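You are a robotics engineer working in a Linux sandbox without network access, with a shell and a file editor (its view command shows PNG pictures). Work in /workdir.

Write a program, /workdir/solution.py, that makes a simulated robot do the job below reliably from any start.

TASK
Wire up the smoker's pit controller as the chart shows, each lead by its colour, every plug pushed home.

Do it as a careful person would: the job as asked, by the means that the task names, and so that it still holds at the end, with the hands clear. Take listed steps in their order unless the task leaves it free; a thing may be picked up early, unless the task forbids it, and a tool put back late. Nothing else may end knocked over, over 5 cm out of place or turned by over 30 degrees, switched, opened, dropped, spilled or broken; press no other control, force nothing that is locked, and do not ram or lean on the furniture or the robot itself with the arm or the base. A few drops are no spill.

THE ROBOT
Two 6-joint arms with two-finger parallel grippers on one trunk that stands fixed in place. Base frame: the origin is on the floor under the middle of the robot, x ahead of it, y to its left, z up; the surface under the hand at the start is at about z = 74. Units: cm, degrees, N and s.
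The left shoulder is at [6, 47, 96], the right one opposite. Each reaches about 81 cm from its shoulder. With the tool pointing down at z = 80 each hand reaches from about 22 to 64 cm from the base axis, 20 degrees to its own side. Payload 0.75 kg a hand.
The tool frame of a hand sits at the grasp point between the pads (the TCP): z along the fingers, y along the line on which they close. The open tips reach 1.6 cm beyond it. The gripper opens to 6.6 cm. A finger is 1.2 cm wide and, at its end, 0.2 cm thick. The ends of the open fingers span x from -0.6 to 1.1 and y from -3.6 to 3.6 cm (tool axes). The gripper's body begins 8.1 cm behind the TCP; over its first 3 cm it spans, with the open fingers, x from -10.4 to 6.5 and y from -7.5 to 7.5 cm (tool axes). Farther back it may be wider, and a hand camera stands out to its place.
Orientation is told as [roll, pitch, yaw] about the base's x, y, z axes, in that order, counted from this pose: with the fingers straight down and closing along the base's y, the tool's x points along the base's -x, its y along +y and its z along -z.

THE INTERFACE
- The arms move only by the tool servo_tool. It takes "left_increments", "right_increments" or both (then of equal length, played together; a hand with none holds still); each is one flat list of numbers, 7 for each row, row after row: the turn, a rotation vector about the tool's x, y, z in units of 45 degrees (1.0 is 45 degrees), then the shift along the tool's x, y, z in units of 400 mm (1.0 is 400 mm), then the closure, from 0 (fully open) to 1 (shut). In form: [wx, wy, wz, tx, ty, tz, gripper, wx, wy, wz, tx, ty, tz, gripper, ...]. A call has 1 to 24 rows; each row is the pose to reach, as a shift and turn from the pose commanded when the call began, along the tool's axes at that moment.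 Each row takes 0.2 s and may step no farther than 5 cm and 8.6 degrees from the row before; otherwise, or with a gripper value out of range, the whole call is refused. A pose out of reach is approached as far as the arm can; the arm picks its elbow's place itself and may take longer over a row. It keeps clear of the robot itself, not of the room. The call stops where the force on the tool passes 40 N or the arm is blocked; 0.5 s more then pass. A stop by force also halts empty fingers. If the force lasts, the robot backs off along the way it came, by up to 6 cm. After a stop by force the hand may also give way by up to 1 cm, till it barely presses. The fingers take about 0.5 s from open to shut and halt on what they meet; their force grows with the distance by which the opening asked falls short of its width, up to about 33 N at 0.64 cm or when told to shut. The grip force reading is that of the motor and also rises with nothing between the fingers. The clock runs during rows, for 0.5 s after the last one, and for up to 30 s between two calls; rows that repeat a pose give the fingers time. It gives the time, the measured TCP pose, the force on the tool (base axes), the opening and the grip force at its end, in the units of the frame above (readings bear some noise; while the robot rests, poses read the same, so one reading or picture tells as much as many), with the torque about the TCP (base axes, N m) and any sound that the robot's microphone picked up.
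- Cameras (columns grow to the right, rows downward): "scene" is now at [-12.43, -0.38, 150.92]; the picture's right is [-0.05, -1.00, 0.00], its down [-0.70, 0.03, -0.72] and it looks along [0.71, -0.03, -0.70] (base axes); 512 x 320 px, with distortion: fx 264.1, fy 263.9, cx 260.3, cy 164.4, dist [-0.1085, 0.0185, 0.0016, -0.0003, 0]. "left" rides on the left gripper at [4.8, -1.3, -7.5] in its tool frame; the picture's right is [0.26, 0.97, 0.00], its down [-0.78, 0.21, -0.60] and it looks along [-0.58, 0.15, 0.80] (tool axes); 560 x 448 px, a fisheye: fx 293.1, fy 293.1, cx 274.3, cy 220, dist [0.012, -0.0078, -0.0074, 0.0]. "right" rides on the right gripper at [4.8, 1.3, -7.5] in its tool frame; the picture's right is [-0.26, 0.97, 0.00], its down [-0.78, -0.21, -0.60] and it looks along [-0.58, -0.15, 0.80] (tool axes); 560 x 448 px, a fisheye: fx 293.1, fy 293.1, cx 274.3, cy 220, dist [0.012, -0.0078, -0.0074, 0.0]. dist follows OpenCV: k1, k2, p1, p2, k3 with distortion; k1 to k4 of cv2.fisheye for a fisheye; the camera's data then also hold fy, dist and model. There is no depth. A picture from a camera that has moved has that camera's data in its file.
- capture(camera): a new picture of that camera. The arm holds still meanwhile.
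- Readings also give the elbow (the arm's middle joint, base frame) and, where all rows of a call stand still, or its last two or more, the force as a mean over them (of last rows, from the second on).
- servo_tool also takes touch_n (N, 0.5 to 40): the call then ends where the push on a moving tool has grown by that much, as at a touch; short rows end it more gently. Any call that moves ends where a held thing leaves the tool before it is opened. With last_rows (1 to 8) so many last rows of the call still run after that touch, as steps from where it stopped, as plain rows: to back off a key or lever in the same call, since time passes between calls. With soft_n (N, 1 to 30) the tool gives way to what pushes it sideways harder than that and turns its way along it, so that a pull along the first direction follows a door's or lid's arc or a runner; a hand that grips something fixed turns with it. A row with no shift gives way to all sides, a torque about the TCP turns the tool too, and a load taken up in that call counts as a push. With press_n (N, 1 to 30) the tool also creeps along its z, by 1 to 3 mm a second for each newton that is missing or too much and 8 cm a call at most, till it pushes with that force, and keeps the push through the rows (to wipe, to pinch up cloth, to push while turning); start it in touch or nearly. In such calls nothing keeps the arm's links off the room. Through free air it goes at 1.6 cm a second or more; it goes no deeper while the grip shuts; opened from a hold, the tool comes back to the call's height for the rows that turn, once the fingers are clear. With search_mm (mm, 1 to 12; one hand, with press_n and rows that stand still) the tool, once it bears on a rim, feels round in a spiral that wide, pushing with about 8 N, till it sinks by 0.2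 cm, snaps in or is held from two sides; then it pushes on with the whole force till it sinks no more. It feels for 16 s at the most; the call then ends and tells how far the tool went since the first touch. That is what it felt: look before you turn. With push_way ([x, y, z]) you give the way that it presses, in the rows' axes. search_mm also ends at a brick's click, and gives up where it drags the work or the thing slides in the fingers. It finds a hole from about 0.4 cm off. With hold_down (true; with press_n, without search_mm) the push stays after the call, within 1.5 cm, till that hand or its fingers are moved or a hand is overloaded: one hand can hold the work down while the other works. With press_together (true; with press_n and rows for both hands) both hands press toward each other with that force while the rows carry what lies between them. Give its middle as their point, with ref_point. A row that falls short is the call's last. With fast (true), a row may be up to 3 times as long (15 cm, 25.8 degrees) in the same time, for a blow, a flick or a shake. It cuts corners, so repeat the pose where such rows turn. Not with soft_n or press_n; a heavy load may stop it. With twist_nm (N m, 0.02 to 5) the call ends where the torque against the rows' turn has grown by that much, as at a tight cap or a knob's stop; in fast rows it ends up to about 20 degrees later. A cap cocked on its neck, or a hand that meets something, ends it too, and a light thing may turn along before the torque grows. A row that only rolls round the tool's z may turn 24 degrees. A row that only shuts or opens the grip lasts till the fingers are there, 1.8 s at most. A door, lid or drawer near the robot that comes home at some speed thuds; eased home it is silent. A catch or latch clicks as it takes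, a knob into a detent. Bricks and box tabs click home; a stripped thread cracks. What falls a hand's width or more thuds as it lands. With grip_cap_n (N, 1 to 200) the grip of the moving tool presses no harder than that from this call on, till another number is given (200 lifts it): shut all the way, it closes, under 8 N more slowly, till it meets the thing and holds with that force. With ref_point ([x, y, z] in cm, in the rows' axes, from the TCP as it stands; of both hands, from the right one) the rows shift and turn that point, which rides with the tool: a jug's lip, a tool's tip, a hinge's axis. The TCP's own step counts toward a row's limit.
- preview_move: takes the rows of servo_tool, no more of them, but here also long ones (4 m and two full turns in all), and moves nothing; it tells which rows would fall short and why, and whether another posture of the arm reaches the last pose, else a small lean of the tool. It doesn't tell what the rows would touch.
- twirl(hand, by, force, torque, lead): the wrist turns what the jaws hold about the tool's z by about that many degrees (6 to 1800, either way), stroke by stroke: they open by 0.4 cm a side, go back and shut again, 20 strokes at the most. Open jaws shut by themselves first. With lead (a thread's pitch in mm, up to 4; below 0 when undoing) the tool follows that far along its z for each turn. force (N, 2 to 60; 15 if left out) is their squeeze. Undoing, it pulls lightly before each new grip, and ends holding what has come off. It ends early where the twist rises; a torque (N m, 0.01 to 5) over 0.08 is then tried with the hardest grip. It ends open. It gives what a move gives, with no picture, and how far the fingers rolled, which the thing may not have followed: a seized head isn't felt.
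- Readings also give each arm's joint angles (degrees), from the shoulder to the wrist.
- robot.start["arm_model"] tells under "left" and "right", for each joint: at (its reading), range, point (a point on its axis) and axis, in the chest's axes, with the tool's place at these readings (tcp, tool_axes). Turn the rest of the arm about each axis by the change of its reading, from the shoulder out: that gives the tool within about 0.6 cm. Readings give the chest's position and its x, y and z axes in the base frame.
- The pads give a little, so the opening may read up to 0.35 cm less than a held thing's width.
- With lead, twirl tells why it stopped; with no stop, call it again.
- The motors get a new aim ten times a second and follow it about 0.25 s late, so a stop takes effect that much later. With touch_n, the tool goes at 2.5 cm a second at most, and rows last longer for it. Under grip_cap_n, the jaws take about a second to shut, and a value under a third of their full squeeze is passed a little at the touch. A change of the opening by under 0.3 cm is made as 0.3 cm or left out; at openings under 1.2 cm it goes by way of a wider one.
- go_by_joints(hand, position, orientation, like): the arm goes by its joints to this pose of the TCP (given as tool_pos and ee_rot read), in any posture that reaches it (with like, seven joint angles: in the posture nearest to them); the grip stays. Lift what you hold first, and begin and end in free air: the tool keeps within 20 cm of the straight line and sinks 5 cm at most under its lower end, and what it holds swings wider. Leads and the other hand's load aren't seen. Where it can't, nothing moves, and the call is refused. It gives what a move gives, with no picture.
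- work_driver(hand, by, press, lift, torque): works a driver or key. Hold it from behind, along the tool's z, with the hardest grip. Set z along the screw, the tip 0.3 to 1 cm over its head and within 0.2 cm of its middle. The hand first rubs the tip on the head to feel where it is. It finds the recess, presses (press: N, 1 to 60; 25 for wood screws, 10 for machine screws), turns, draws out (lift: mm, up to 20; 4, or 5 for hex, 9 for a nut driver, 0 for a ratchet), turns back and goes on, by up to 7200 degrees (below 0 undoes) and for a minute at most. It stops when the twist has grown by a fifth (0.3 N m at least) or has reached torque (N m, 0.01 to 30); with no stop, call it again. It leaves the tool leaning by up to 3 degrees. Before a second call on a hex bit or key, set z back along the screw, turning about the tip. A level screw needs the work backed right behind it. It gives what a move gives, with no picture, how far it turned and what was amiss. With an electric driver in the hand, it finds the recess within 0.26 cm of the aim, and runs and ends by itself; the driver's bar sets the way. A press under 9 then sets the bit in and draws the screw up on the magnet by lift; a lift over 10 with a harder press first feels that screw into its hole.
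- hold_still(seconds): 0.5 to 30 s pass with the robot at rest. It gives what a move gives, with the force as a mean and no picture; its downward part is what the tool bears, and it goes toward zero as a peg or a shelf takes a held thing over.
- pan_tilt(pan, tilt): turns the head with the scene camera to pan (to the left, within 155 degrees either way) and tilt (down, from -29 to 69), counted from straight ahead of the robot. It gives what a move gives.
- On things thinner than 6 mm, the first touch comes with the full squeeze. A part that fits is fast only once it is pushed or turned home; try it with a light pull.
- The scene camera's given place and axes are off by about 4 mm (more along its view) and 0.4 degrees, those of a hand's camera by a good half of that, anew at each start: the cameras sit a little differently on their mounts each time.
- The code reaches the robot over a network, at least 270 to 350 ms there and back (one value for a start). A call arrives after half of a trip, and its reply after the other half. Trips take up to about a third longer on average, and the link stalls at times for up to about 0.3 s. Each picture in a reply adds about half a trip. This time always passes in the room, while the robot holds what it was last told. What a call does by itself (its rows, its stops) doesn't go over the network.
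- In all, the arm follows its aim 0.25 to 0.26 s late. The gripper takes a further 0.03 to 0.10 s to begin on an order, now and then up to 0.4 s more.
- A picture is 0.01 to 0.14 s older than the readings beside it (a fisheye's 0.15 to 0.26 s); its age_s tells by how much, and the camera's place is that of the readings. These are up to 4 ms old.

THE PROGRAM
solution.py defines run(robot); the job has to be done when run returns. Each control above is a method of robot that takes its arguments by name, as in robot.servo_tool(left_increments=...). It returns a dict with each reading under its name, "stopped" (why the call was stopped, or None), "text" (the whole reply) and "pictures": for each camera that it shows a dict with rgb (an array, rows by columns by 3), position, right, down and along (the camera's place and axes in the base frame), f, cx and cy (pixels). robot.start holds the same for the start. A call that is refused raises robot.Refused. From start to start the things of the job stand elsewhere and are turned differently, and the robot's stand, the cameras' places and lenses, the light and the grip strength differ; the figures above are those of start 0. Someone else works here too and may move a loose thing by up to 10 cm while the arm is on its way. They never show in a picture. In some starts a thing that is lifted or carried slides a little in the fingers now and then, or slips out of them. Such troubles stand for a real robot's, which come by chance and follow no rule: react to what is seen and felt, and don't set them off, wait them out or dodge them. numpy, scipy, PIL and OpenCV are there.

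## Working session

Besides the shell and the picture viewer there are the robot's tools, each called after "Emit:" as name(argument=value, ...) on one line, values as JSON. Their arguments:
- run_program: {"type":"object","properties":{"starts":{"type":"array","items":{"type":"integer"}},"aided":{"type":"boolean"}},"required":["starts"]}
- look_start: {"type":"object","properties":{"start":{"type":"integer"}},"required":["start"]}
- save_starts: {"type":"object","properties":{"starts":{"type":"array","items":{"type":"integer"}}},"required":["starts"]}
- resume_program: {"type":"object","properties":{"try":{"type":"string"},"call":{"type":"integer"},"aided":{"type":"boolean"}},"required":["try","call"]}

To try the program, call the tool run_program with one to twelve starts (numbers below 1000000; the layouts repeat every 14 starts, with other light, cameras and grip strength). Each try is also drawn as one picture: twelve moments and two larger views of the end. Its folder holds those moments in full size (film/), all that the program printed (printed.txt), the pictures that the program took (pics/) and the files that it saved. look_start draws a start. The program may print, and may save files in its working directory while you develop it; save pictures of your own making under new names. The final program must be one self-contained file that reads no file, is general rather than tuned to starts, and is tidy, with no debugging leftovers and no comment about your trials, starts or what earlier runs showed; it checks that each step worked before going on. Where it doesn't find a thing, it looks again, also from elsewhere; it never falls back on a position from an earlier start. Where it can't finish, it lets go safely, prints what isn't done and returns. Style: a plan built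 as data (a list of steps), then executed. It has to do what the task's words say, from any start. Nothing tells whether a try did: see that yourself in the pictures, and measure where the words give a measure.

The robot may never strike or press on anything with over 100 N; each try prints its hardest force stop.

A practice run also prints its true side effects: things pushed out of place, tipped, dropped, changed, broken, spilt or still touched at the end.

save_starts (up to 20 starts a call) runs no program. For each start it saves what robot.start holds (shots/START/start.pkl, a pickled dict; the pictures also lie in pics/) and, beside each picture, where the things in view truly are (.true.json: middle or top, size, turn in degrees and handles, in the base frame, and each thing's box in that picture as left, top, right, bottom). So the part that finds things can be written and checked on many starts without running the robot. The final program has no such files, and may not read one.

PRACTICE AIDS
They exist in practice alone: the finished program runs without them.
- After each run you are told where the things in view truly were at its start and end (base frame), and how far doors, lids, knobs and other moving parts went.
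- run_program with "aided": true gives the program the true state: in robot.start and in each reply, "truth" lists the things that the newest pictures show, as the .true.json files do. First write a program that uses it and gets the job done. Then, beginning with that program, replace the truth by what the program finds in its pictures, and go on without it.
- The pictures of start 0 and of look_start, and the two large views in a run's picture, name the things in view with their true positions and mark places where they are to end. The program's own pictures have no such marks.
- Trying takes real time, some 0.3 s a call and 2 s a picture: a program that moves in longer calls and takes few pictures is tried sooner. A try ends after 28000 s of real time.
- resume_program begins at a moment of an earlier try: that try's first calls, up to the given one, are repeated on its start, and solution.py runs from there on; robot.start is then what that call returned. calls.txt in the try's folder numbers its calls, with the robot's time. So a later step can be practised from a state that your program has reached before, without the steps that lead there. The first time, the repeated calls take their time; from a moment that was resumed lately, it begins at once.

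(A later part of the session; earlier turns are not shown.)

```bash
cd /workdir; cat src/10_base.py src/20_view.py
```

```text
import functools

import cv2
import numpy as np
from scipy import ndimage
from scipy.linalg import block_diag
from scipy.spatial.transform import Rotation

# Lengths are in cm and angles in degrees. Poses are 4 x 4 matrices.
# The board frame has its origin in the controller's MEAT socket, x into the
# sockets, y to the left and z up.

# What the chart asks for: the two sockets that each lead joins.
CHART = {
    "red": ("battery OUT", "controller POWER"),
    "yellow": ("hub PIT", "controller PIT"),
    "green": ("hub MEAT", "controller MEAT"),
    "black": ("blower FAN", "controller FAN"),
    "blue": ("damper MOTOR", "controller DAMPER"),
}

# The build of the board.
SOCKET_Y = {
    "battery OUT": 30.69, "hub PIT": 21.84, "hub MEAT": 17.42,
    "controller POWER": 8.48, "controller PIT": 4.24, "controller MEAT": 0.0,
    "controller FAN": -4.24, "controller DAMPER": -8.48,
    "blower FAN": -19.19, "damper MOTOR": -32.32,
}
SOCKET_HEIGHT = 78.5
TABLE = -4.5
PLATE = 1.04
CASES = [(28.3, 38.0, 7.5), (15.2, 24.2, 3.8), (-10.9, 10.9, 9.4), (-23.7, -14.8, 10.4), (-36.3, -28.5, 6.0)]  # y, y, top

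# The build of the plugs. A plug's frame lies in the middle of its body, x towards its tip.
BODY_LENGTH, BODY_HEIGHT, BODY_ROUNDING, BOOT_LENGTH = 2.8, 1.3, 0.25, 0.9
LYING_HEIGHT = TABLE + BODY_HEIGHT / 2
BODY_WIDTH = {"red": 1.3, "yellow": 1.3, "green": 1.3, "black": 1.3, "blue": 1.6}
PIN_LENGTH = {"red": 0.9, "yellow": 1.4, "green": 1.4, "black": 0.9, "blue": 1.3}


# ---------------------------------------------------------------- poses

def rotation(vector):
    return cv2.Rodrigues(np.radians(np.asarray(vector, float)))[0]


def rotation_vector(matrix):
    skew = np.array([matrix[2, 1] - matrix[1, 2], matrix[0, 2] - matrix[2, 0], matrix[1, 0] - matrix[0, 1]]) / 2
    sine, cosine = np.linalg.norm(skew), (np.trace(matrix) - 1) / 2
    if cosine < -0.9:
        return np.degrees(cv2.Rodrigues(np.ascontiguousarray(matrix))[0].ravel())
    return np.degrees(skew * np.arctan2(sine, cosine) / max(sine, 1e-12))


def pose(place=(0, 0, 0), axes=np.eye(3)):
    result = np.eye(4)
    result[:3, :3], result[:3, 3] = axes, place
    return result


def motion(six):
    """The pose of a shift (three numbers) and a rotation vector (three more)."""
    return pose(six[:3], rotation(six[3:]))


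def difference(a, b):
    """The six numbers for which a @ motion(them) is b."""
    step = inverse(a) @ b
    return np.r_[step[:3, 3], rotation_vector(step[:3, :3])]


def shortfall(goal, a):
    """The shift and the turn, along the axes of the frame that both are given in, which take `a` to `goal`."""
    return np.r_[goal[:3, 3] - a[:3, 3], rotation_vector(goal[:3, :3] @ a[:3, :3].T)]


def inverse(a):
    return pose(-a[:3, :3].T @ a[:3, 3], a[:3, :3].T)


def carry(a, points):
    return np.asarray(points, float) @ a[:3, :3].T + a[:3, 3]


def angles(roll=0.0, pitch=0.0, yaw=0.0):
    return rotation([0, 0, yaw]) @ rotation([0, pitch, 0]) @ rotation([roll, 0, 0])


def tool_axes(roll=0.0, pitch=0.0, yaw=0.0):
    return angles(roll, pitch, yaw) @ np.diag([-1.0, 1.0, -1.0])


def squared_up(matrix):
    u, _, vt = np.linalg.svd(matrix)
    return u @ vt


def unit(vectors):
    return vectors / np.maximum(np.linalg.norm(vectors, axis=-1, keepdims=True), 1e-9)


def heading(a):
    return np.degrees(np.arctan2(a[1, 0], a[0, 0]))


def raised(a, height):
    return pose([0, 0, height]) @ a


def distance(a, b):
    return np.linalg.norm(a[:3, 3] - b[:3, 3])


def wrapped(angle):
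    return (angle + 180) % 360 - 180


class Trouble(Exception):
    """A step did not work."""


# ---------------------------------------------------------------- pictures

class View:
    """One picture with its lens."""

    def __init__(self, picture):
        self.rgb = cv2.GaussianBlur(picture["rgb"].astype(np.float32), (0, 0), 0.7)
        self.size = np.array(self.rgb.shape[1::-1])
        self.focal = np.array([picture["f"], picture.get("fy", picture["f"])])
        self.centre = np.array([picture["cx"], picture["cy"]])
        self.dist = np.asarray(picture.get("dist", np.zeros(5)), float)
        self.fisheye = picture.get("model") == "fisheye"
        axes = np.column_stack([picture["right"], picture["down"], picture["along"]])
        self.camera = self.given = pose(picture["position"], squared_up(axes))
        self.hidden = np.zeros(self.rgb.shape[:2], np.uint8)

    def colours(self):
        return colour_channels(self)

    def pixels(self, points):
        """Where points, given in the camera's frame, lie in the picture."""
        k = self.dist
        if self.fisheye:
            radius = np.hypot(points[..., 0], points[..., 1]) + 1e-9
            theta = np.minimum(np.arctan2(radius, points[..., 2]), 1.4)
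            bent = theta * np.polyval([k[3], k[2], k[1], k[0], 1], theta ** 2)
            flat = points[..., :2] * (bent / radius)[..., None]
        else:
            x, y = points[..., 0] / points[..., 2], points[..., 1] / points[..., 2]
            r2 = x * x + y * y
            gain = np.polyval([k[4], k[1], k[0], 1], r2)
            flat = np.stack([x * gain + 2 * k[2] * x * y + k[3] * (r2 + 2 * x * x),
                             y * gain + 2 * k[3] * x * y + k[2] * (r2 + 2 * y * y)], -1)
        return flat * self.focal + self.centre

    def shows(self, uv, margin=3, hidden=None):
        """Which pixels lie within the picture and are not hidden."""
        inside = ((uv > margin) & (uv < self.size - 1 - margin)).all(-1)
        if self.fisheye:
            inside &= np.linalg.norm(uv - self.centre, axis=-1) < 1.03 * self.focal[0] - margin
        index = np.clip(np.round(uv).astype(int), 0, self.size - 1)
        return inside & ((self.hidden if hidden is None else hidden)[index[..., 1], index[..., 0]] == 0)

    def shadow(self, corners):
        """The mask of a convex solid whose corners are given in the camera's frame."""
        corners = np.asarray(corners)
        rays = unit(corners)
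        axis = unit(rays.mean(0))
        across = unit(np.cross(axis, [0, 1, 0]))
        flat = rays @ np.column_stack([across, np.cross(axis, across)]) / np.maximum(rays @ axis, 0.05)[:, None]
        ring = corners[cv2.convexHull(flat.astype(np.float32), returnPoints=False)[:, 0]]
        share = np.linspace(0, 1, 8, endpoint=False)[None, :, None]
        rim = ring[:, None] * (1 - share) + np.roll(ring, -1, 0)[:, None] * share
        mask = np.zeros_like(self.hidden)
        return cv2.fillPoly(mask, [np.round(self.pixels(rim.reshape(-1, 3))).astype(np.int32)], 1)


def top_view(view, image, xs, ys, z):
    """An image of the view as laid on the level plane at height z, with rows along xs and columns along ys."""
    x, y = np.meshgrid(xs, ys, indexing="ij")
    uv = view.pixels(carry(inverse(view.camera), np.stack([x, y, np.full_like(x, z)], -1))).astype(np.float32)
    return cv2.remap(image, uv[..., 0], uv[..., 1], cv2.INTER_LINEAR), view.shows(uv)


class Outline:
    """Points on the edges of a thing. Across each, its channel rises towards `rise`."""

    def __init__(self):
        self.rows = np.zeros((0, 11))

    def line(self, a, b, rise, count, channel=0, noise=0.5):
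        a, b = np.array(a, float), np.array(b, float)
        points = a + np.outer((np.arange(count) + 0.5) / count, b - a)
        rest = np.tile(np.r_[unit(b - a), rise, channel, noise], (count, 1))
        self.rows = np.vstack([self.rows, np.hstack([points, rest])])

    def panel(self, y0, y1, z0, z1, corner, counts, channel=0, sign=1):
        """A rectangle on the front of the board."""
        for z, way in ((z0, sign), (z1, -sign)):
            self.line([0, y0 + corner, z], [0, y1 - corner, z], [0, 0, way], counts[0], channel)
        for y, way in ((y0, sign), (y1, -sign)):
            self.line([0, y, z0 + corner], [0, y, z1 - corner], [0, way, 0], counts[1], channel)


def find_edges(view, channels, seen, rows, reach, hidden):
    """Looks across each outline point for its edge. `seen` is the thing's pose in the camera's frame."""
    uv = view.pixels(carry(seen, rows[:, :3]))
    along = unit(view.pixels(carry(seen, rows[:, :3] + 0.1 * rows[:, 3:6])) - uv)
    across = np.column_stack([-along[:, 1], along[:, 0]])
    rise = ((view.pixels(carry(seen, rows[:, :3] + 0.1 * rows[:, 6:9])) - uv) * across).sum(1)
    across *= np.sign(rise)[:, None]
    usable = view.shows(uv, 5, hidden) & (np.abs(rise) > 0.3)
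    rows, uv, along, across = rows[usable], uv[usable], along[usable], across[usable]
    steps = np.arange(-reach - 2, reach + 2.1, 0.5)
    spread = np.outer(1.6 * rows[:, 10], [-2, -1, 0, 1, 2])
    grid = (uv[:, None, None] + steps[None, :, None, None] * across[:, None, None]
            + spread[:, None, :, None] * along[:, None, None])
    layer = np.broadcast_to(rows[:, 9, None, None], grid.shape[:3])
    profile = ndimage.map_coordinates(channels, [layer, grid[..., 1], grid[..., 0]], order=1, mode="nearest").mean(2)
    slope = profile[:, 6:] - profile[:, :-6]
    before, middle, after, steps = slope[:, :-2], slope[:, 1:-1], slope[:, 2:], steps[4:-4]
    peaks = (middle > before) & (middle >= after) & (middle > 0.55)
    best = np.arange(len(uv)), np.argmax(peaks * np.minimum(middle, 1.5) * np.exp(-0.5 * (steps / reach) ** 2), 1)
    bend = np.minimum(before[best] - 2 * middle[best] + after[best], -1e-6)
    edge = uv + (steps[best[1]] + 0.25 * (before[best] - after[best]) / bend)[:, None] * across
    found = peaks[best] & view.shows(edge, 3, hidden)
    return rows[found], edge[found], across[found], len(rows)


class Fit:
    """Fits the numbers that `place` turns into a thing's pose in the camera's frame to the thing's edges.

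    The numbers are expected near zero with the covariance `prior`. `outline(pose)` gives the rows of an Outline.
    Blur may shift all edges inwards or outwards alike, by about `swell` pixels.
    """

    def __init__(self, view, channels, outline, place, prior, reaches, start=None, hidden=None, swell=0.01):
        firmness = block_diag(np.linalg.inv(prior), swell ** -2)
        values = np.r_[np.zeros(len(prior)) if start is None else start, 0.0]
        for reach in reaches:
            seen = place(values[:-1])
            rows, edge, across, self.expected = find_edges(view, channels, seen, outline(seen), reach, hidden)

            def misses(numbers):
                return ((view.pixels(carry(place(numbers[:-1]), rows[:, :3])) - edge) * across).sum(1) + numbers[-1]

            miss = misses(values)
            slopes = np.column_stack([(misses(values + 0.01 * e) - miss) / 0.01 for e in np.eye(len(values))])
            for scale in (0.8, 0.5, 0.35, 0.35):
                weight = 1 / (1 + (miss / (scale * reach)) ** 2) ** 2 / (rows[:, 10] * max(1, reach / 3)) ** 2
                information = slopes.T @ (weight[:, None] * slopes) + firmness
                values = values - np.linalg.solve(information, slopes.T @ (weight * miss) + firmness @ values)
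                miss = misses(values)
        self.values, self.covariance = values[:-1], np.linalg.inv(information)[:-1, :-1]
        self.matched = rows[np.abs(miss) < 2.2 * rows[:, 10]]
        self.share = len(self.matched) / max(self.expected, 1)
        self.surprise = values @ firmness @ values
        self.swell = values[-1]


# ---------------------------------------------------------------- the board and the fingers

def board_outline():
    outline = Outline()
    for name, y in SOCKET_Y.items():
        outline.panel(y - PLATE, y + PLATE, -PLATE, PLATE, 0.25, (5, 5))
        if name in CHART["blue"]:
            outline.panel(y - 0.64, y + 0.64, -0.45, 0.45, 0.15, (2, 1), sign=-1)
    outline.panel(-2.51, 9.19, 3.51, 7.01, 0.3, (14, 5), channel=1)
    for y in (-4.6, -6.61, -8.62):
        outline.panel(y - 0.86, y + 0.86, 4.22, 6.3, 0.3, (2, 2), channel=1)
    for low, high, _ in CASES:
        outline.line([0, low + 0.5, -3.16], [0, high - 0.5, -3.16], [0, 0, -1], int(high - low), 2, 1.0)
    outline.line([-0.53, -39.5, -4.4], [-0.53, 41, -4.4], [0, 0, 1], 64, 2, 1.0)
    return outline.rows


BOARD_OUTLINE = board_outline()
SOCKETS = np.array([[0, y, 0] for y in SOCKET_Y.values()])


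def board_channels(view):
    """Channels in which the white plates, the display and the yellowish board stand out."""
    red, green, blue = np.moveaxis(view.rgb, -1, 0)
    return np.stack([view.rgb.min(-1) / 55, np.log(green + 10) / 0.35,
                     (2 * green - red - blue) / (red + green + blue + 20) / 0.05])


def finger_outline(opening):
    outline = Outline()
    for side in (1, -1):
        def at(x, y, z):
            return [x, side * (y + opening / 2), z]
        outline.line(at(-0.18, 0.0, 1.58), at(-2.15, 0.55, -3.96), [-1, 0, 0], 16)
        outline.line(at(0.82, 0.27, 1.57), at(1.45, 1.53, -1.48), [1, side, 0], 10)
        outline.line(at(0.0, 0.0, 1.635), at(0.65, 0.02, 1.655), [0, -0.3 * side, 1], 3)
    return outline.rows


# A finger as convex parts in the tool's frame, y counted outwards from the pad.
FINGER_PARTS = [
    np.array([[-0.16, 0, 1.63], [0.81, 0, 1.66], [0.78, 0.2, 1.75], [-3.0, 0.78, -6.4], [2.0, 0.6, -5.0],
              [1.9, 2.4, -3.6], [-3.0, 2.6, -6.4]]),
    np.array([[x, y, z] for y in (0.8, 2.7) for x, z in ((2.0, -3.7), (2.7, -4.6), (2.5, -5.5), (1.2, -7.6), (-3.0, -7.6))]),
]
FINGER_HEEL = np.array([0.81, 0.0, 1.68])


def finger_mask(view, mount, opening, sides, margin):
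    mask = np.zeros_like(view.hidden)
    for side in sides:
        for part in FINGER_PARTS:
            mask |= view.shadow(carry(inverse(mount), (part + [0, opening / 2, 0]) * [1, side, 1]))
    return cv2.dilate(mask, np.ones((2 * margin + 1, 2 * margin + 1), np.uint8))
```

```bash
cd /workdir; cat src/30_plug.py src/40_hand.py
```

```text
# ---------------------------------------------------------------- plugs in pictures

# Tints are log(red / green) and log(green / blue). A lead's channel rises from 0 to 1 between
# the two shares given of the way from the table's tint to the lead's.
WOOD_TINT = np.array([0.25, 0.28])
LEAD_TINTS = {
    "red": ((1.06, 0.12), 0.15, 0.9),
    "yellow": ((0.2, 1.1), 0.35, 0.95),
    "green": ((-0.64, 0.55), 0.2, 0.9),
    "blue": ((-0.43, -0.53), 0.35, 0.9),
    "black": ((0.04, 0.01), 0.25, 0.85),
}
CELL = 0.15
PLUG_SCORE, CLEAR_SCORE = 0.36, 0.5


def rounded_box(length, width, height, radius):
    ways = np.array([[a, b, c] for a in (0, 1) for b in (0, 1) for c in (0, 1) if a + b + c], float)
    corner = np.array([length, width, height]) / 2 - radius + radius * unit(ways)
    return np.vstack([corner * [a, b, c] for a in (-1, 1) for b in (-1, 1) for c in (-1, 1)])


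@functools.cache
def plug_parts(colour):
    """The body, the boot and the first bit of cord of a plug, as convex solids."""
    ring = np.radians(np.arange(0, 360, 22.5))
    boot = [[x, radius * np.cos(a), radius * np.sin(a)] for a in ring
            for x, radius in ((-BODY_LENGTH / 2, 0.47), (-BODY_LENGTH / 2 - BOOT_LENGTH, 0.32))]
    cord = [[x, 0.23 * np.cos(a), 0.23 * np.sin(a)] for a in ring for x in (-2.1, -3.2)]
    return rounded_box(BODY_LENGTH, BODY_WIDTH[colour], BODY_HEIGHT, BODY_ROUNDING), np.array(boot), np.array(cord)


def plug_outline(view, colour, seen):
    """The silhouette of a plug that has the pose `seen` in the camera's frame."""
    outline = Outline()
    parts = plug_parts(colour)
    towards = unit(seen[:3, 3])
    across = unit(np.cross(towards, [0, 1, 0]))
    axes = np.column_stack([across, np.cross(towards, across), towards])

    def flat(points):
        local = carry(seen, points) @ axes
        return (view.focal[0] * local[:, :2] / local[:, 2:]).astype(np.float32)

    rims = [cv2.convexHull(flat(part)) for part in parts]
    for index, part in enumerate(parts[:2]):
        first, corners = len(outline.rows), flat(part)
        ring = cv2.convexHull(corners, returnPoints=False)[:, 0]
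        for a, b in zip(ring, np.roll(ring, -1)):
            count = int(np.linalg.norm(corners[a] - corners[b]) / 2.5 + 0.3)
            if count:
                normal = unit(np.cross(part[b] - part[a], part[a] - inverse(seen)[:3, 3]))
                outline.line(part[a], part[b], normal * np.sign(normal @ (part.mean(0) - part[a])), count, 0, 0.6)
        if len(outline.rows) > first:
            free = [all(cv2.pointPolygonTest(rim, tuple(map(float, point)), True) < -1.5
                        for other, rim in enumerate(rims) if other != index)
                    for point in flat(outline.rows[first:, :3])]
            outline.rows = np.vstack([outline.rows[:first], outline.rows[first:][free]])
    return outline.rows


def colour_channels(view):
    """For each lead a channel that is about 1 on that lead and about 0 on the table and on the other leads."""
    logs = np.log(view.rgb + 12)
    tint = logs[..., :2] - logs[..., 1:]
    level, (red, green, blue) = view.rgb.max(-1), np.moveaxis(view.rgb, -1, 0)
    grid = np.arange(-20, -2, 0.5), np.arange(-12, 12, 0.5) + view.camera[1, 3]
    samples, shown = top_view(view, np.dstack([tint, level]), *grid, TABLE)
    wood = np.median(samples[shown], 0) if shown.sum() > 50 else np.r_[WOOD_TINT, 160]
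    tint = tint - np.clip(wood[:2], WOOD_TINT - 0.1, WOOD_TINT + 0.1)
    channels = {}
    for colour, (lead, low, high) in LEAD_TINTS.items():
        way = lead - WOOD_TINT
        along, aside = tint @ way / (way @ way), np.abs(tint @ unit(way[::-1] * [-1, 1]))
        channel = np.clip((along - low) / (high - low), 0, 1) * np.clip(2.5 - aside / (0.1 + 0.12 * way @ way), 0, 1)
        if colour == "black":
            channel *= np.clip(4 - 1.8 * along, 0, 1) * np.clip(2.6 - 2.6 * level / max(wood[2], 120), 0, 1)
        if colour == "yellow":      # It turns pale in strong light.
            channel = np.maximum(channel, np.clip((green - blue - np.abs(red - green) - 35) / 40, 0, 1))
        channels[colour] = channel.astype(np.float32)
    return channels


def fit_plug(view, colour, expected, spread, reaches, hidden=None):
    """Fits a plug near the pose `expected`; `spread` is the doubt about that pose, along and about the plug's axes."""
    seen = inverse(view.camera) @ expected
    fit = Fit(view, 2.2 * view.colours[colour][None], lambda at: plug_outline(view, colour, at),
              lambda six: seen @ motion(six), np.diag(np.square(spread)), reaches, hidden=hidden, swell=0.5)
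    return expected @ motion(fit.values), fit


def lying(x, y, yaw):
    return pose([x, y, LYING_HEIGHT], angles(yaw=yaw))


def plug_pattern(colour, plug, eye, size):
    """Weights that add up to 1 on a plug's shape, as seen from `eye` and laid on the table, and to -1 around it."""
    shape = np.zeros((size, size), np.uint8)
    for part in plug_parts(colour):
        points = carry(plug, part)
        flat = eye + (points - eye) * (eye[2] - LYING_HEIGHT) / (eye[2] - points[:, 2:])
        cells = 16 * ((flat[:, 1::-1] - plug[1::-1, 3]) / CELL + size // 2)
        cv2.fillConvexPoly(shape, cv2.convexHull(np.round(cells).astype(np.int32)), 1, shift=4)
    around = cv2.dilate(shape, cv2.getStructuringElement(cv2.MORPH_ELLIPSE, (9, 9))) - shape
    return (shape / shape.sum() - around / around.sum()).astype(np.float32)


def find_plugs(view, colour):
    """The plugs of this colour that lie on the table, as (score, pose), the clearest first."""
    eye = view.camera[:3, 3]
    reach = 4 + 1.3 * (eye[2] - TABLE)
    xs = np.arange(max(eye[0] - reach, -36), min(eye[0] + 1.5 * reach, -0.6), CELL)
    ys = np.arange(max(eye[1] - reach, -64), min(eye[1] + reach, 64), CELL)
    lead, shown = top_view(view, view.colours[colour], xs, ys, LYING_HEIGHT)
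    size, slack = 51, 7
    rim = size // 2 + slack
    lead, shown = np.pad(lead * shown, rim), np.pad(shown, rim)
    thick = cv2.GaussianBlur(lead, (0, 0), 0.45 / CELL)
    peaks = np.argwhere((thick > 0.42) & (thick == ndimage.maximum_filter(thick, int(2 / CELL))))
    found = []
    for row, column in sorted(peaks, key=lambda peak: -thick[tuple(peak)])[:8]:
        window = np.s_[row - rim:row + rim + 1, column - rim:column + rim + 1]
        x, y = xs[0] + (row - rim) * CELL, ys[0] + (column - rim) * CELL
        best = (0, None, 0)
        for yaw in range(-180, 180, 12):
            pattern = plug_pattern(colour, lying(x, y, yaw), eye, size)
            scores = cv2.matchTemplate(lead[window], pattern, cv2.TM_CCORR)
            i, j = np.unravel_index(np.argmax(scores), scores.shape)
            if scores[i, j] > best[0]:
                either_way = (pattern > 0) | (pattern[::-1, ::-1] > 0)
                in_view = shown[window][i:i + size, j:j + size][either_way].mean()
                best = (scores[i, j], lying(x + (i - slack) * CELL, y + (j - slack) * CELL, yaw), in_view)
        if best[0] > PLUG_SCORE and best[2] > 0.96:
            found.append(best[:2])
    return distinct(found)


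def distinct(found):
    """Keeps the clearest of the finds that lie at the same place."""
    kept = []
    for score, plug in sorted(found, key=lambda find: -find[0]):
        if all(distance(plug, other) > 1.6 for _, other in kept):
            kept.append((score, plug))
    return kept

# ---------------------------------------------------------------- the arms

JOINTS = [0, 1, 3, 4, 5, 6]
STIFFNESS = np.array([3.1, 4.0, 7.0, 1.6, 2.5, 1.0])     # N m for a degree between command and joint
FULL_OPENING = 6.6


class Chain:
    """The kinematics of one arm, in the base frame."""

    def __init__(self, start, name):
        model = start["arm_model"][name]
        chest = pose(start["chest position"], squared_up(np.array(start["chest axes"], float).T))
        self.rest = np.array(model["at"])[JOINTS]
        self.mirror = np.array([1, 1, 1, 1, 1, 1] if name == "left" else [-1, 1, 1, -1, 1, -1])
        self.points = carry(chest, model["point"])[JOINTS]
        self.axes = unit(np.array(model["axis"])[JOINTS] @ chest[:3, :3].T)
        self.tool = chest @ pose(model["tcp"], squared_up(np.array(model["tool_axes"]).T))
        self.shoulder = self.points[1]
        self.wrist = carry(inverse(self.tool), self.points[4])
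        self.lengths = np.linalg.norm(self.points[[2, 4]] - self.points[[1, 2]], axis=1)
        self.zero = (self.mirror * self.rest)[:3] - self.arm_angles(self.points[4])

    def links(self, joints):
        moved = [np.eye(4)]
        for axis, point, turn in zip(self.axes, self.points, joints - self.rest):
            spin = rotation(axis * turn)
            moved.append(moved[-1] @ pose(point - spin @ point, spin))
        return moved

    def forward(self, joints):
        return self.links(joints)[-1] @ self.tool

    def jacobian(self, joints):
        links = self.links(joints)
        tool = links[-1] @ self.tool
        axes = np.array([link[:3, :3] @ axis for link, axis in zip(links, self.axes)])
        points = np.array([carry(link, point) for link, point in zip(links, self.points)])
        return tool, np.vstack([np.radians(np.cross(axes, tool[:3, 3] - points)).T, axes.T])

    def solve(self, goal, joints):
        joints = np.array(joints, float)
        for _ in range(30):
            tool, jacobian = self.jacobian(joints)
            error = shortfall(goal, tool)
            if np.abs(error).max() < 1e-3:
                break
            step = np.linalg.solve(jacobian.T @ jacobian + 1e-4 * np.eye(6), jacobian.T @ error)
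            joints += step * min(1, 15 / np.abs(step).max())
        return joints

    def reach(self, place, joints):
        """Turns the first three joints until the TCP is at this place."""
        joints = np.array(joints, float)
        for _ in range(6):
            tool, jacobian = self.jacobian(joints)
            slopes = jacobian[:3, :3]
            joints[:3] += np.linalg.solve(slopes.T @ slopes + 1e-3 * np.eye(3), slopes.T @ (place - tool[:3, 3]))
        return joints

    def line(self, first, last, shares):
        """Postures between two others, with the TCP on a straight line and the wrist's joints turning evenly."""
        a, b = self.forward(first)[:3, 3], self.forward(last)[:3, 3]
        return [self.reach(a + share * (b - a), first + share * (last - first)) for share in shares]

    def arm_angles(self, wrist):
        """The arm's bearing to the right, the upper arm's lean and the elbow's bend, for a place of the wrist."""
        way, (upper, lower) = wrist - self.shoulder, self.lengths
        span = min(np.linalg.norm(way), upper + lower - 1e-6)
        lean = np.arctan2(np.hypot(*way[:2]), way[2]) - np.arccos((span ** 2 + upper ** 2 - lower ** 2) / (2 * span * upper))
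        bend = np.arccos((span ** 2 - upper ** 2 - lower ** 2) / (2 * upper * lower))
        return np.degrees([-np.arctan2(way[1], way[0]), lean, bend])

    def posture(self, tool):
        """The joint angles for a tool pose, with the wrist bent the usual way."""
        arm = self.arm_angles(carry(tool, self.wrist))
        frame = angles(pitch=arm[1] + arm[2] - 90, yaw=-arm[0])
        (xz, yz, zz), (xx, xy) = tool[:3, 2] @ frame, frame[:, 0] @ tool[:3, :2]
        wrist = np.degrees([np.arctan2(-yz, -zz), np.arccos(np.clip(xz, -1, 1)), np.arctan2(-xy, -xx)])
        return self.mirror * np.r_[arm + self.zero, wrist]

    def stretch(self, tool):
        """How far the wrist is from the shoulder."""
        return np.linalg.norm(carry(tool, self.wrist) - self.shoulder)


class Hand:
    """An arm with its gripper and camera. All poses that it takes and gives are true poses in the board frame.

    Every picture of the board refines `state`: the board's place and yaw, and the offsets of the joint readings.
    """

    def __init__(self, robot, name):
        self.robot, self.name, self.side = robot, name, 1 if name == "left" else -1
        self.chain = Chain(robot.start, name)
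        self.joints, self.closure, self.sounds, self.held = self.chain.rest, 0.0, set(), None
        self.read(robot.start)
        self.start_from_reading()
        self.given_mount = inverse(self.reading) @ View(robot.start["pictures"][name]).given
        self.mount = self.given_mount
        self.begin(np.zeros(4))

    def begin(self, board):
        """Starts afresh from a rough place and yaw of the board."""
        self.state, self.seen_at = np.r_[board, np.zeros(6)], self.joints
        self.doubt = np.diag(np.square([0.7, 0.7, 0.3, 1.0, 1.5, 1.5, 1.5, 3.0, 3.0, 3.0]))

    def read(self, reply):
        self.stopped = reply.get("stopped")
        self.sounds |= {sound for sound in ("snap", "pop") if sound in str(reply.get("heard"))}
        self.reading = pose(reply[self.name + "_tool_pos"], tool_axes(*reply[self.name + "_ee_rot"]))
        self.joints = self.chain.solve(self.reading, np.array(reply[self.name + "_joint angles"])[JOINTS])
        self.opening = reply[self.name + "_opening"]
        self.force = np.array(reply[self.name + "_force"], float)

    @staticmethod
    def board_of(state):
        return pose(state[:3], angles(yaw=state[3]))

    def tool_of(self, state):
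        return inverse(self.board_of(state)) @ self.chain.forward(self.joints + state[4:])

    @property
    def tool(self):
        return self.tool_of(self.state)

    @property
    def camera(self):
        return self.tool @ self.mount

    def placed(self, tool):
        """A pose of the board frame in the base frame."""
        return self.board_of(self.state) @ tool

    def from_base(self, place, **turn):
        """The tool's pose at a place in the base frame."""
        return inverse(self.board_of(self.state)) @ pose(place, tool_axes(**turn))

    def ease(self, tool):
        """1 for a pose that the arm takes easily, below 0 for one out of reach or awkward for the wrist."""
        stretch = self.chain.stretch(self.placed(tool))
        roll, bend, spin = np.abs(self.chain.posture(self.placed(tool))[3:])
        return min(1, (59.2 - stretch) / 3, (stretch - 20) / 3, (bend - 7) / 10, (120 - bend) / 10,
                   (130 - roll) / 30, (165 - spin) / 20)

    # moving

    def start_from_reading(self):
        """The joints are meant to be at `aim`. The pose commanded, `order`, leads them by `slack` and `trim`."""
        self.order, self.aim, self.slack, self.trim = self.reading, self.joints, np.zeros(6), np.zeros(6)

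    def order_for(self, joints):
        tool = self.chain.forward(joints + self.slack)
        return pose(tool[:3, 3] + self.trim[:3], rotation(self.trim[3:]) @ tool[:3, :3])

    def send(self, orders):
        """Plays commanded poses, one a row, or more rows where a step is too long for one."""
        path = []
        for last, order in zip([self.order] + orders, orders):
            step = difference(last, order)
            count = 1 + int(max(np.linalg.norm(step[:3]) / 4.8, np.linalg.norm(step[3:]) / 8))
            path += [last @ motion(step * (index + 1) / count) for index in range(count)]
        for first in range(0, len(path), 24):
            part = path[first:first + 24]
            steps = [difference(self.order, order) for order in part]
            rows = [np.r_[step[3:] / 45, step[:3] / 40, self.closure] for step in steps]
            self.read(self.robot.servo_tool(**{self.name + "_increments": np.ravel(rows).tolist()}))
            self.order = part[-1]
            if self.stopped:
                self.start_from_reading()
                return

    def follow(self, path):
        """Goes through postures, one a row, leading the big joints by the band within which friction holds them."""
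        orders = []
        for joints in path:
            play = np.array([0.15, 0.021 * self.chain.stretch(self.chain.forward(joints)), 0.45, 0, 0, 0])
            share = np.clip(np.abs(joints - self.aim) / 0.06 - 0.3, 0, 1)
            self.slack, self.aim = self.slack + share * (np.sign(joints - self.aim) * play - self.slack), joints
            orders.append(self.order_for(joints))
        self.send(orders + orders[-1:] * 2)
        if self.stopped:
            raise Trouble(f"the {self.name} arm was stopped: {self.stopped}")
        self.trim = np.clip(self.trim + 0.6 * shortfall(self.chain.forward(self.aim), self.reading), -2, 2)

    def posture(self, tool):
        """The true joint angles for a tool pose."""
        return self.chain.solve(self.placed(tool), self.chain.posture(self.placed(tool)))

    def move(self, *goals, speed=3.0):
        """Goes on straight lines through the tool poses given, at up to `speed` cm a row."""
        path, here = [], self.aim + self.state[4:]
        for goal in goals:
            there = self.posture(goal)
            tools = [self.chain.forward(joints) for joints in self.chain.line(here, there, np.linspace(0, 1, 7))]
            steps = np.array([difference(a, b) for a, b in zip(tools, tools[1:])])
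            count = 1 + int(max(6 * np.linalg.norm(steps[:, :3], axis=1).max() / speed,
                                6 * np.linalg.norm(steps[:, 3:], axis=1).max() / 5.5, np.abs(there - here).max() / 10))
            shares = np.arange(1, count + 1) / count
            if goal is goals[-1] and count > 1:
                shares = np.r_[shares[:-1], 1 - 0.3 / count, 1]
            path += self.chain.line(here, there, shares)
            here = there
        self.follow([joints - self.state[4:] for joints in path])

    def creep(self, *goals):
        """Goes slowly from pose to pose, and learns at each by how much the arm trails."""
        for goal in goals:
            self.move(goal, speed=0.6)

    def lean(self, point, forces):
        """Bears on what the tool touches at `point`, with one force for each row."""
        jacobian = self.chain.jacobian(self.joints)[1]
        lever = self.reading[:3, :3] @ point
        metres = (np.degrees(jacobian[:3]).T + np.cross(jacobian[3:].T, lever)) / 100
        turns = np.array(forces) @ angles(yaw=self.state[3]).T @ metres.T / STIFFNESS
        self.send([self.order_for(self.joints + turn) for turn in turns])
        self.aim = self.joints

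    def set_fingers(self, opening):
        self.closure = 1 - opening / FULL_OPENING
        self.send([self.order] * 3)

    # looking

    def picture(self):
        view = View(self.robot.capture(camera=self.name)["pictures"][self.name])
        self.reading = view.given @ inverse(self.given_mount)
        self.joints = self.chain.solve(self.reading, self.joints)
        view.hidden = finger_mask(view, self.mount, self.opening, (1, -1), 2)
        return view

    def fit_board(self, view, channels, reaches, start=None):
        return Fit(view, channels, lambda seen: BOARD_OUTLINE,
                   lambda change: inverse(self.tool_of(self.state + change) @ self.mount), self.doubt, reaches, start)

    def guesses(self, view, channels):
        """Changes of the state for which the plates of the board come to lie on white patches."""
        camera = self.camera
        size = view.focal[0] * PLATE / np.linalg.norm(SOCKETS - camera[:3, 3], axis=1).min()
        white = cv2.GaussianBlur(channels[0], (0, 0), 0.5 * size) - cv2.GaussianBlur(channels[0], (0, 0), 1.3 * size)
        plates = carry(inverse(camera), SOCKETS)
        turns = np.mgrid[-13:13.1:0.65, -13:13.1:0.65, -14:14.1:2].reshape(3, -1).T
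        uv = view.pixels(plates @ Rotation.from_rotvec(turns, degrees=True).as_matrix())
        scores = (ndimage.map_coordinates(white, [uv[..., 1], uv[..., 0]], order=1) * view.shows(uv)).sum(1)
        slopes = np.column_stack([difference(camera, self.tool_of(self.state + 0.01 * e) @ self.mount) / 0.01
                                  for e in np.eye(10)])
        gain = self.doubt @ slopes.T @ np.linalg.inv(slopes @ self.doubt @ slopes.T + 0.01 * np.eye(6))
        for _ in range(8):
            best = turns[np.argmax(scores)]
            scores[(np.abs(turns - best) < [2, 2, 5]).all(1)] = -np.inf
            yield gain @ np.r_[0, 0, 0, best]

    def look(self, search=False):
        """Takes a picture and refines the state by it. `view.located` tells whether the board was made out."""
        view = self.picture()
        drift = min(0.25, 0.04 + 0.02 * np.abs(self.joints - self.seen_at).max())
        self.doubt = self.doubt + np.diag(np.square([0.01, 0.01, 0.01, 0.01] + [0.5 * drift] * 3 + [drift] * 3))
        self.seen_at = self.joints
        channels = board_channels(view)
        if search:
            fit = max((self.fit_board(view, channels, (14, 9, 6, 4, 2), start) for start in self.guesses(view, channels)),
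                      key=lambda fit: np.sum(fit.matched[:, 9] < 2) + 0.3 * len(fit.matched))
        else:
            fit = self.fit_board(view, channels, (7, 4, 2))
            if fit.share < 0.6:
                wider = self.fit_board(view, channels, (14, 9, 6, 4, 2))
                fit = wider if len(wider.matched) > 1.25 * len(fit.matched) + 5 else fit
        view.board_fit = fit
        view.located = len(fit.matched) >= 25 and fit.share > (0.55 if search else 0.35)
        if view.located:
            self.state, self.doubt = self.state + fit.values, fit.covariance
        view.camera = self.camera
        return view

    def find_mount(self):
        """Finds from the edges of the open fingers how the camera sits on the gripper."""
        view = self.picture()
        view.hidden[:] = 0
        warmth = view.rgb[..., 0] - 0.55 * view.rgb[..., 2]
        channels = (warmth / np.median(warmth[40:130, 150:410]) / 0.3)[None]
        rows = finger_outline(self.opening)
        fits = [Fit(view, channels, lambda seen: rows, lambda six: inverse(self.given_mount) @ motion(six),
                    np.diag(np.square([0.2, 0.2, 0.2, 0.15, 0.15, 0.15])), (12, 8, 5, 3, 2), [x, y, 0, 0, 0, 0])
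                for x, y in ((0, 0), (0.3, 0), (-0.3, 0), (0, 0.25), (0, -0.25))]
        fit = max(fits, key=lambda fit: fit.share)
        if fit.share > 0.6:
            self.mount = inverse(motion(fit.values)) @ self.given_mount
        return fit.share > 0.6
```

```bash
cd /workdir; cat src/50_scene.py src/55_grip.py
```

```text
# ---------------------------------------------------------------- the head camera

def find_board(view):
    """The board's x, y and yaw in the base frame, by its row of white plates, or None."""
    step = 0.2
    xs, ys = np.arange(40, 68, step), np.arange(-56, 56, step)
    white = np.log(top_view(view, view.rgb.min(-1), xs, ys, SOCKET_HEIGHT)[0] + 40)
    white = cv2.GaussianBlur(white, (0, 0), 0.6 / step) - cv2.GaussianBlur(white, (0, 0), 1.6 / step)
    best = (0.0, None)
    for yaw in np.arange(-10, 10.1, 0.5):
        layers = np.array([np.roll(white, tuple(-np.round(socket[:2] / step).astype(int)), (0, 1))
                           for socket in SOCKETS @ angles(yaw=yaw).T])
        score = np.minimum(layers, 0.15).mean(0) * (np.abs(ys) < 20)
        row, column = np.unravel_index(np.argmax(score), score.shape)
        if score[row, column] > best[0]:
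            best = (score[row, column], np.array([xs[row], ys[column], SOCKET_HEIGHT, yaw]))
    return best[1] if best[0] > 0.05 else None


# ---------------------------------------------------------------- ways to hold a plug

# Outermost points of the gripper in the tool's frame, with room to spare.
GRIPPER = np.array([[x, y, -7.7] for x in (-10.8, -8, -5.5, -3) for y in (-2.5, 2.5)]
                   + [[x, y, -7.7] for x in (-3, 3) for y in (-7.9, -5, 5, 7.9)]
                   + [[6.9, y, -6.9] for y in (-3, 3)]
                   + [[-0.4 + 0.355 * (z - 1.6), y, z] for y in (-1.6, 1.6) for z in (1.3, -0.5, -2, -3.5, -5, -6.5)])
PITCHES = range(14, 43, 4)
HOVER = 4.5


def keeps_off_cases(tool):
    x, y, z = carry(tool, GRIPPER).T
    return not any(((x > 0) & (y > low - 0.5) & (y < high + 0.5) & (z < top)).any() for low, high, top in CASES)


@functools.cache
def grip_pose(pitch, turn=0, along=0.0, height=0.4):
    """The tool's pose in the frame of a lying plug: its fingers lean back by `pitch` and end `height` over the table."""
    axes = tool_axes(pitch=-pitch)
    heel = np.array([-0.35, 0, height - BODY_HEIGHT / 2])
    return pose([along, 0, 0], angles(yaw=turn)) @ pose(heel - axes @ FINGER_HEEL, axes)


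def tip_of(colour):
    return np.array([BODY_LENGTH / 2 + PIN_LENGTH[colour], 0, 0])


def before_socket(colour, socket, gap, offset=(0, 0)):
    """The pose of a plug whose tip is `gap` short of the socket's plate."""
    return pose([-gap, SOCKET_Y[socket] + offset[0], offset[1]] - tip_of(colour))


def in_socket(colour, socket):
    return before_socket(colour, socket, -PIN_LENGTH[colour])


def ease_of_picking(hand, tool):
    return min(hand.ease(tool), hand.ease(raised(tool, HOVER))) if keeps_off_cases(tool) else -9


def ease_of_plugging(hand, colour, socket, grip):
    home = in_socket(colour, socket) @ grip
    return min(hand.ease(home), hand.ease(before_socket(colour, socket, 4) @ grip)) if keeps_off_cases(home) else -9


def ways_into(hands, colour, socket):
    """The (ease, hand, pitch) with which a plug can be brought into this socket."""
    ways = [(ease_of_plugging(hand, colour, socket, grip_pose(pitch)), hand, pitch) for hand in hands for pitch in PITCHES]
    return [(ease - 0.02 * abs(pitch - 30), hand, pitch) for ease, hand, pitch in ways if ease > 0]


def best_way(ways, plug):
    """Of the ways into a socket, the best one that can also pick this plug up, or None."""
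    rated = [(ease_of_picking(way[1], plug @ grip_pose(way[2])), way) for way in ways]
    return max(((min(pick, 0.6) + min(way[0], 0.6) + 0.1 * (pick + way[0]), *way[1:]) for pick, way in rated if pick > 0),
               key=lambda way: way[0], default=None)
```

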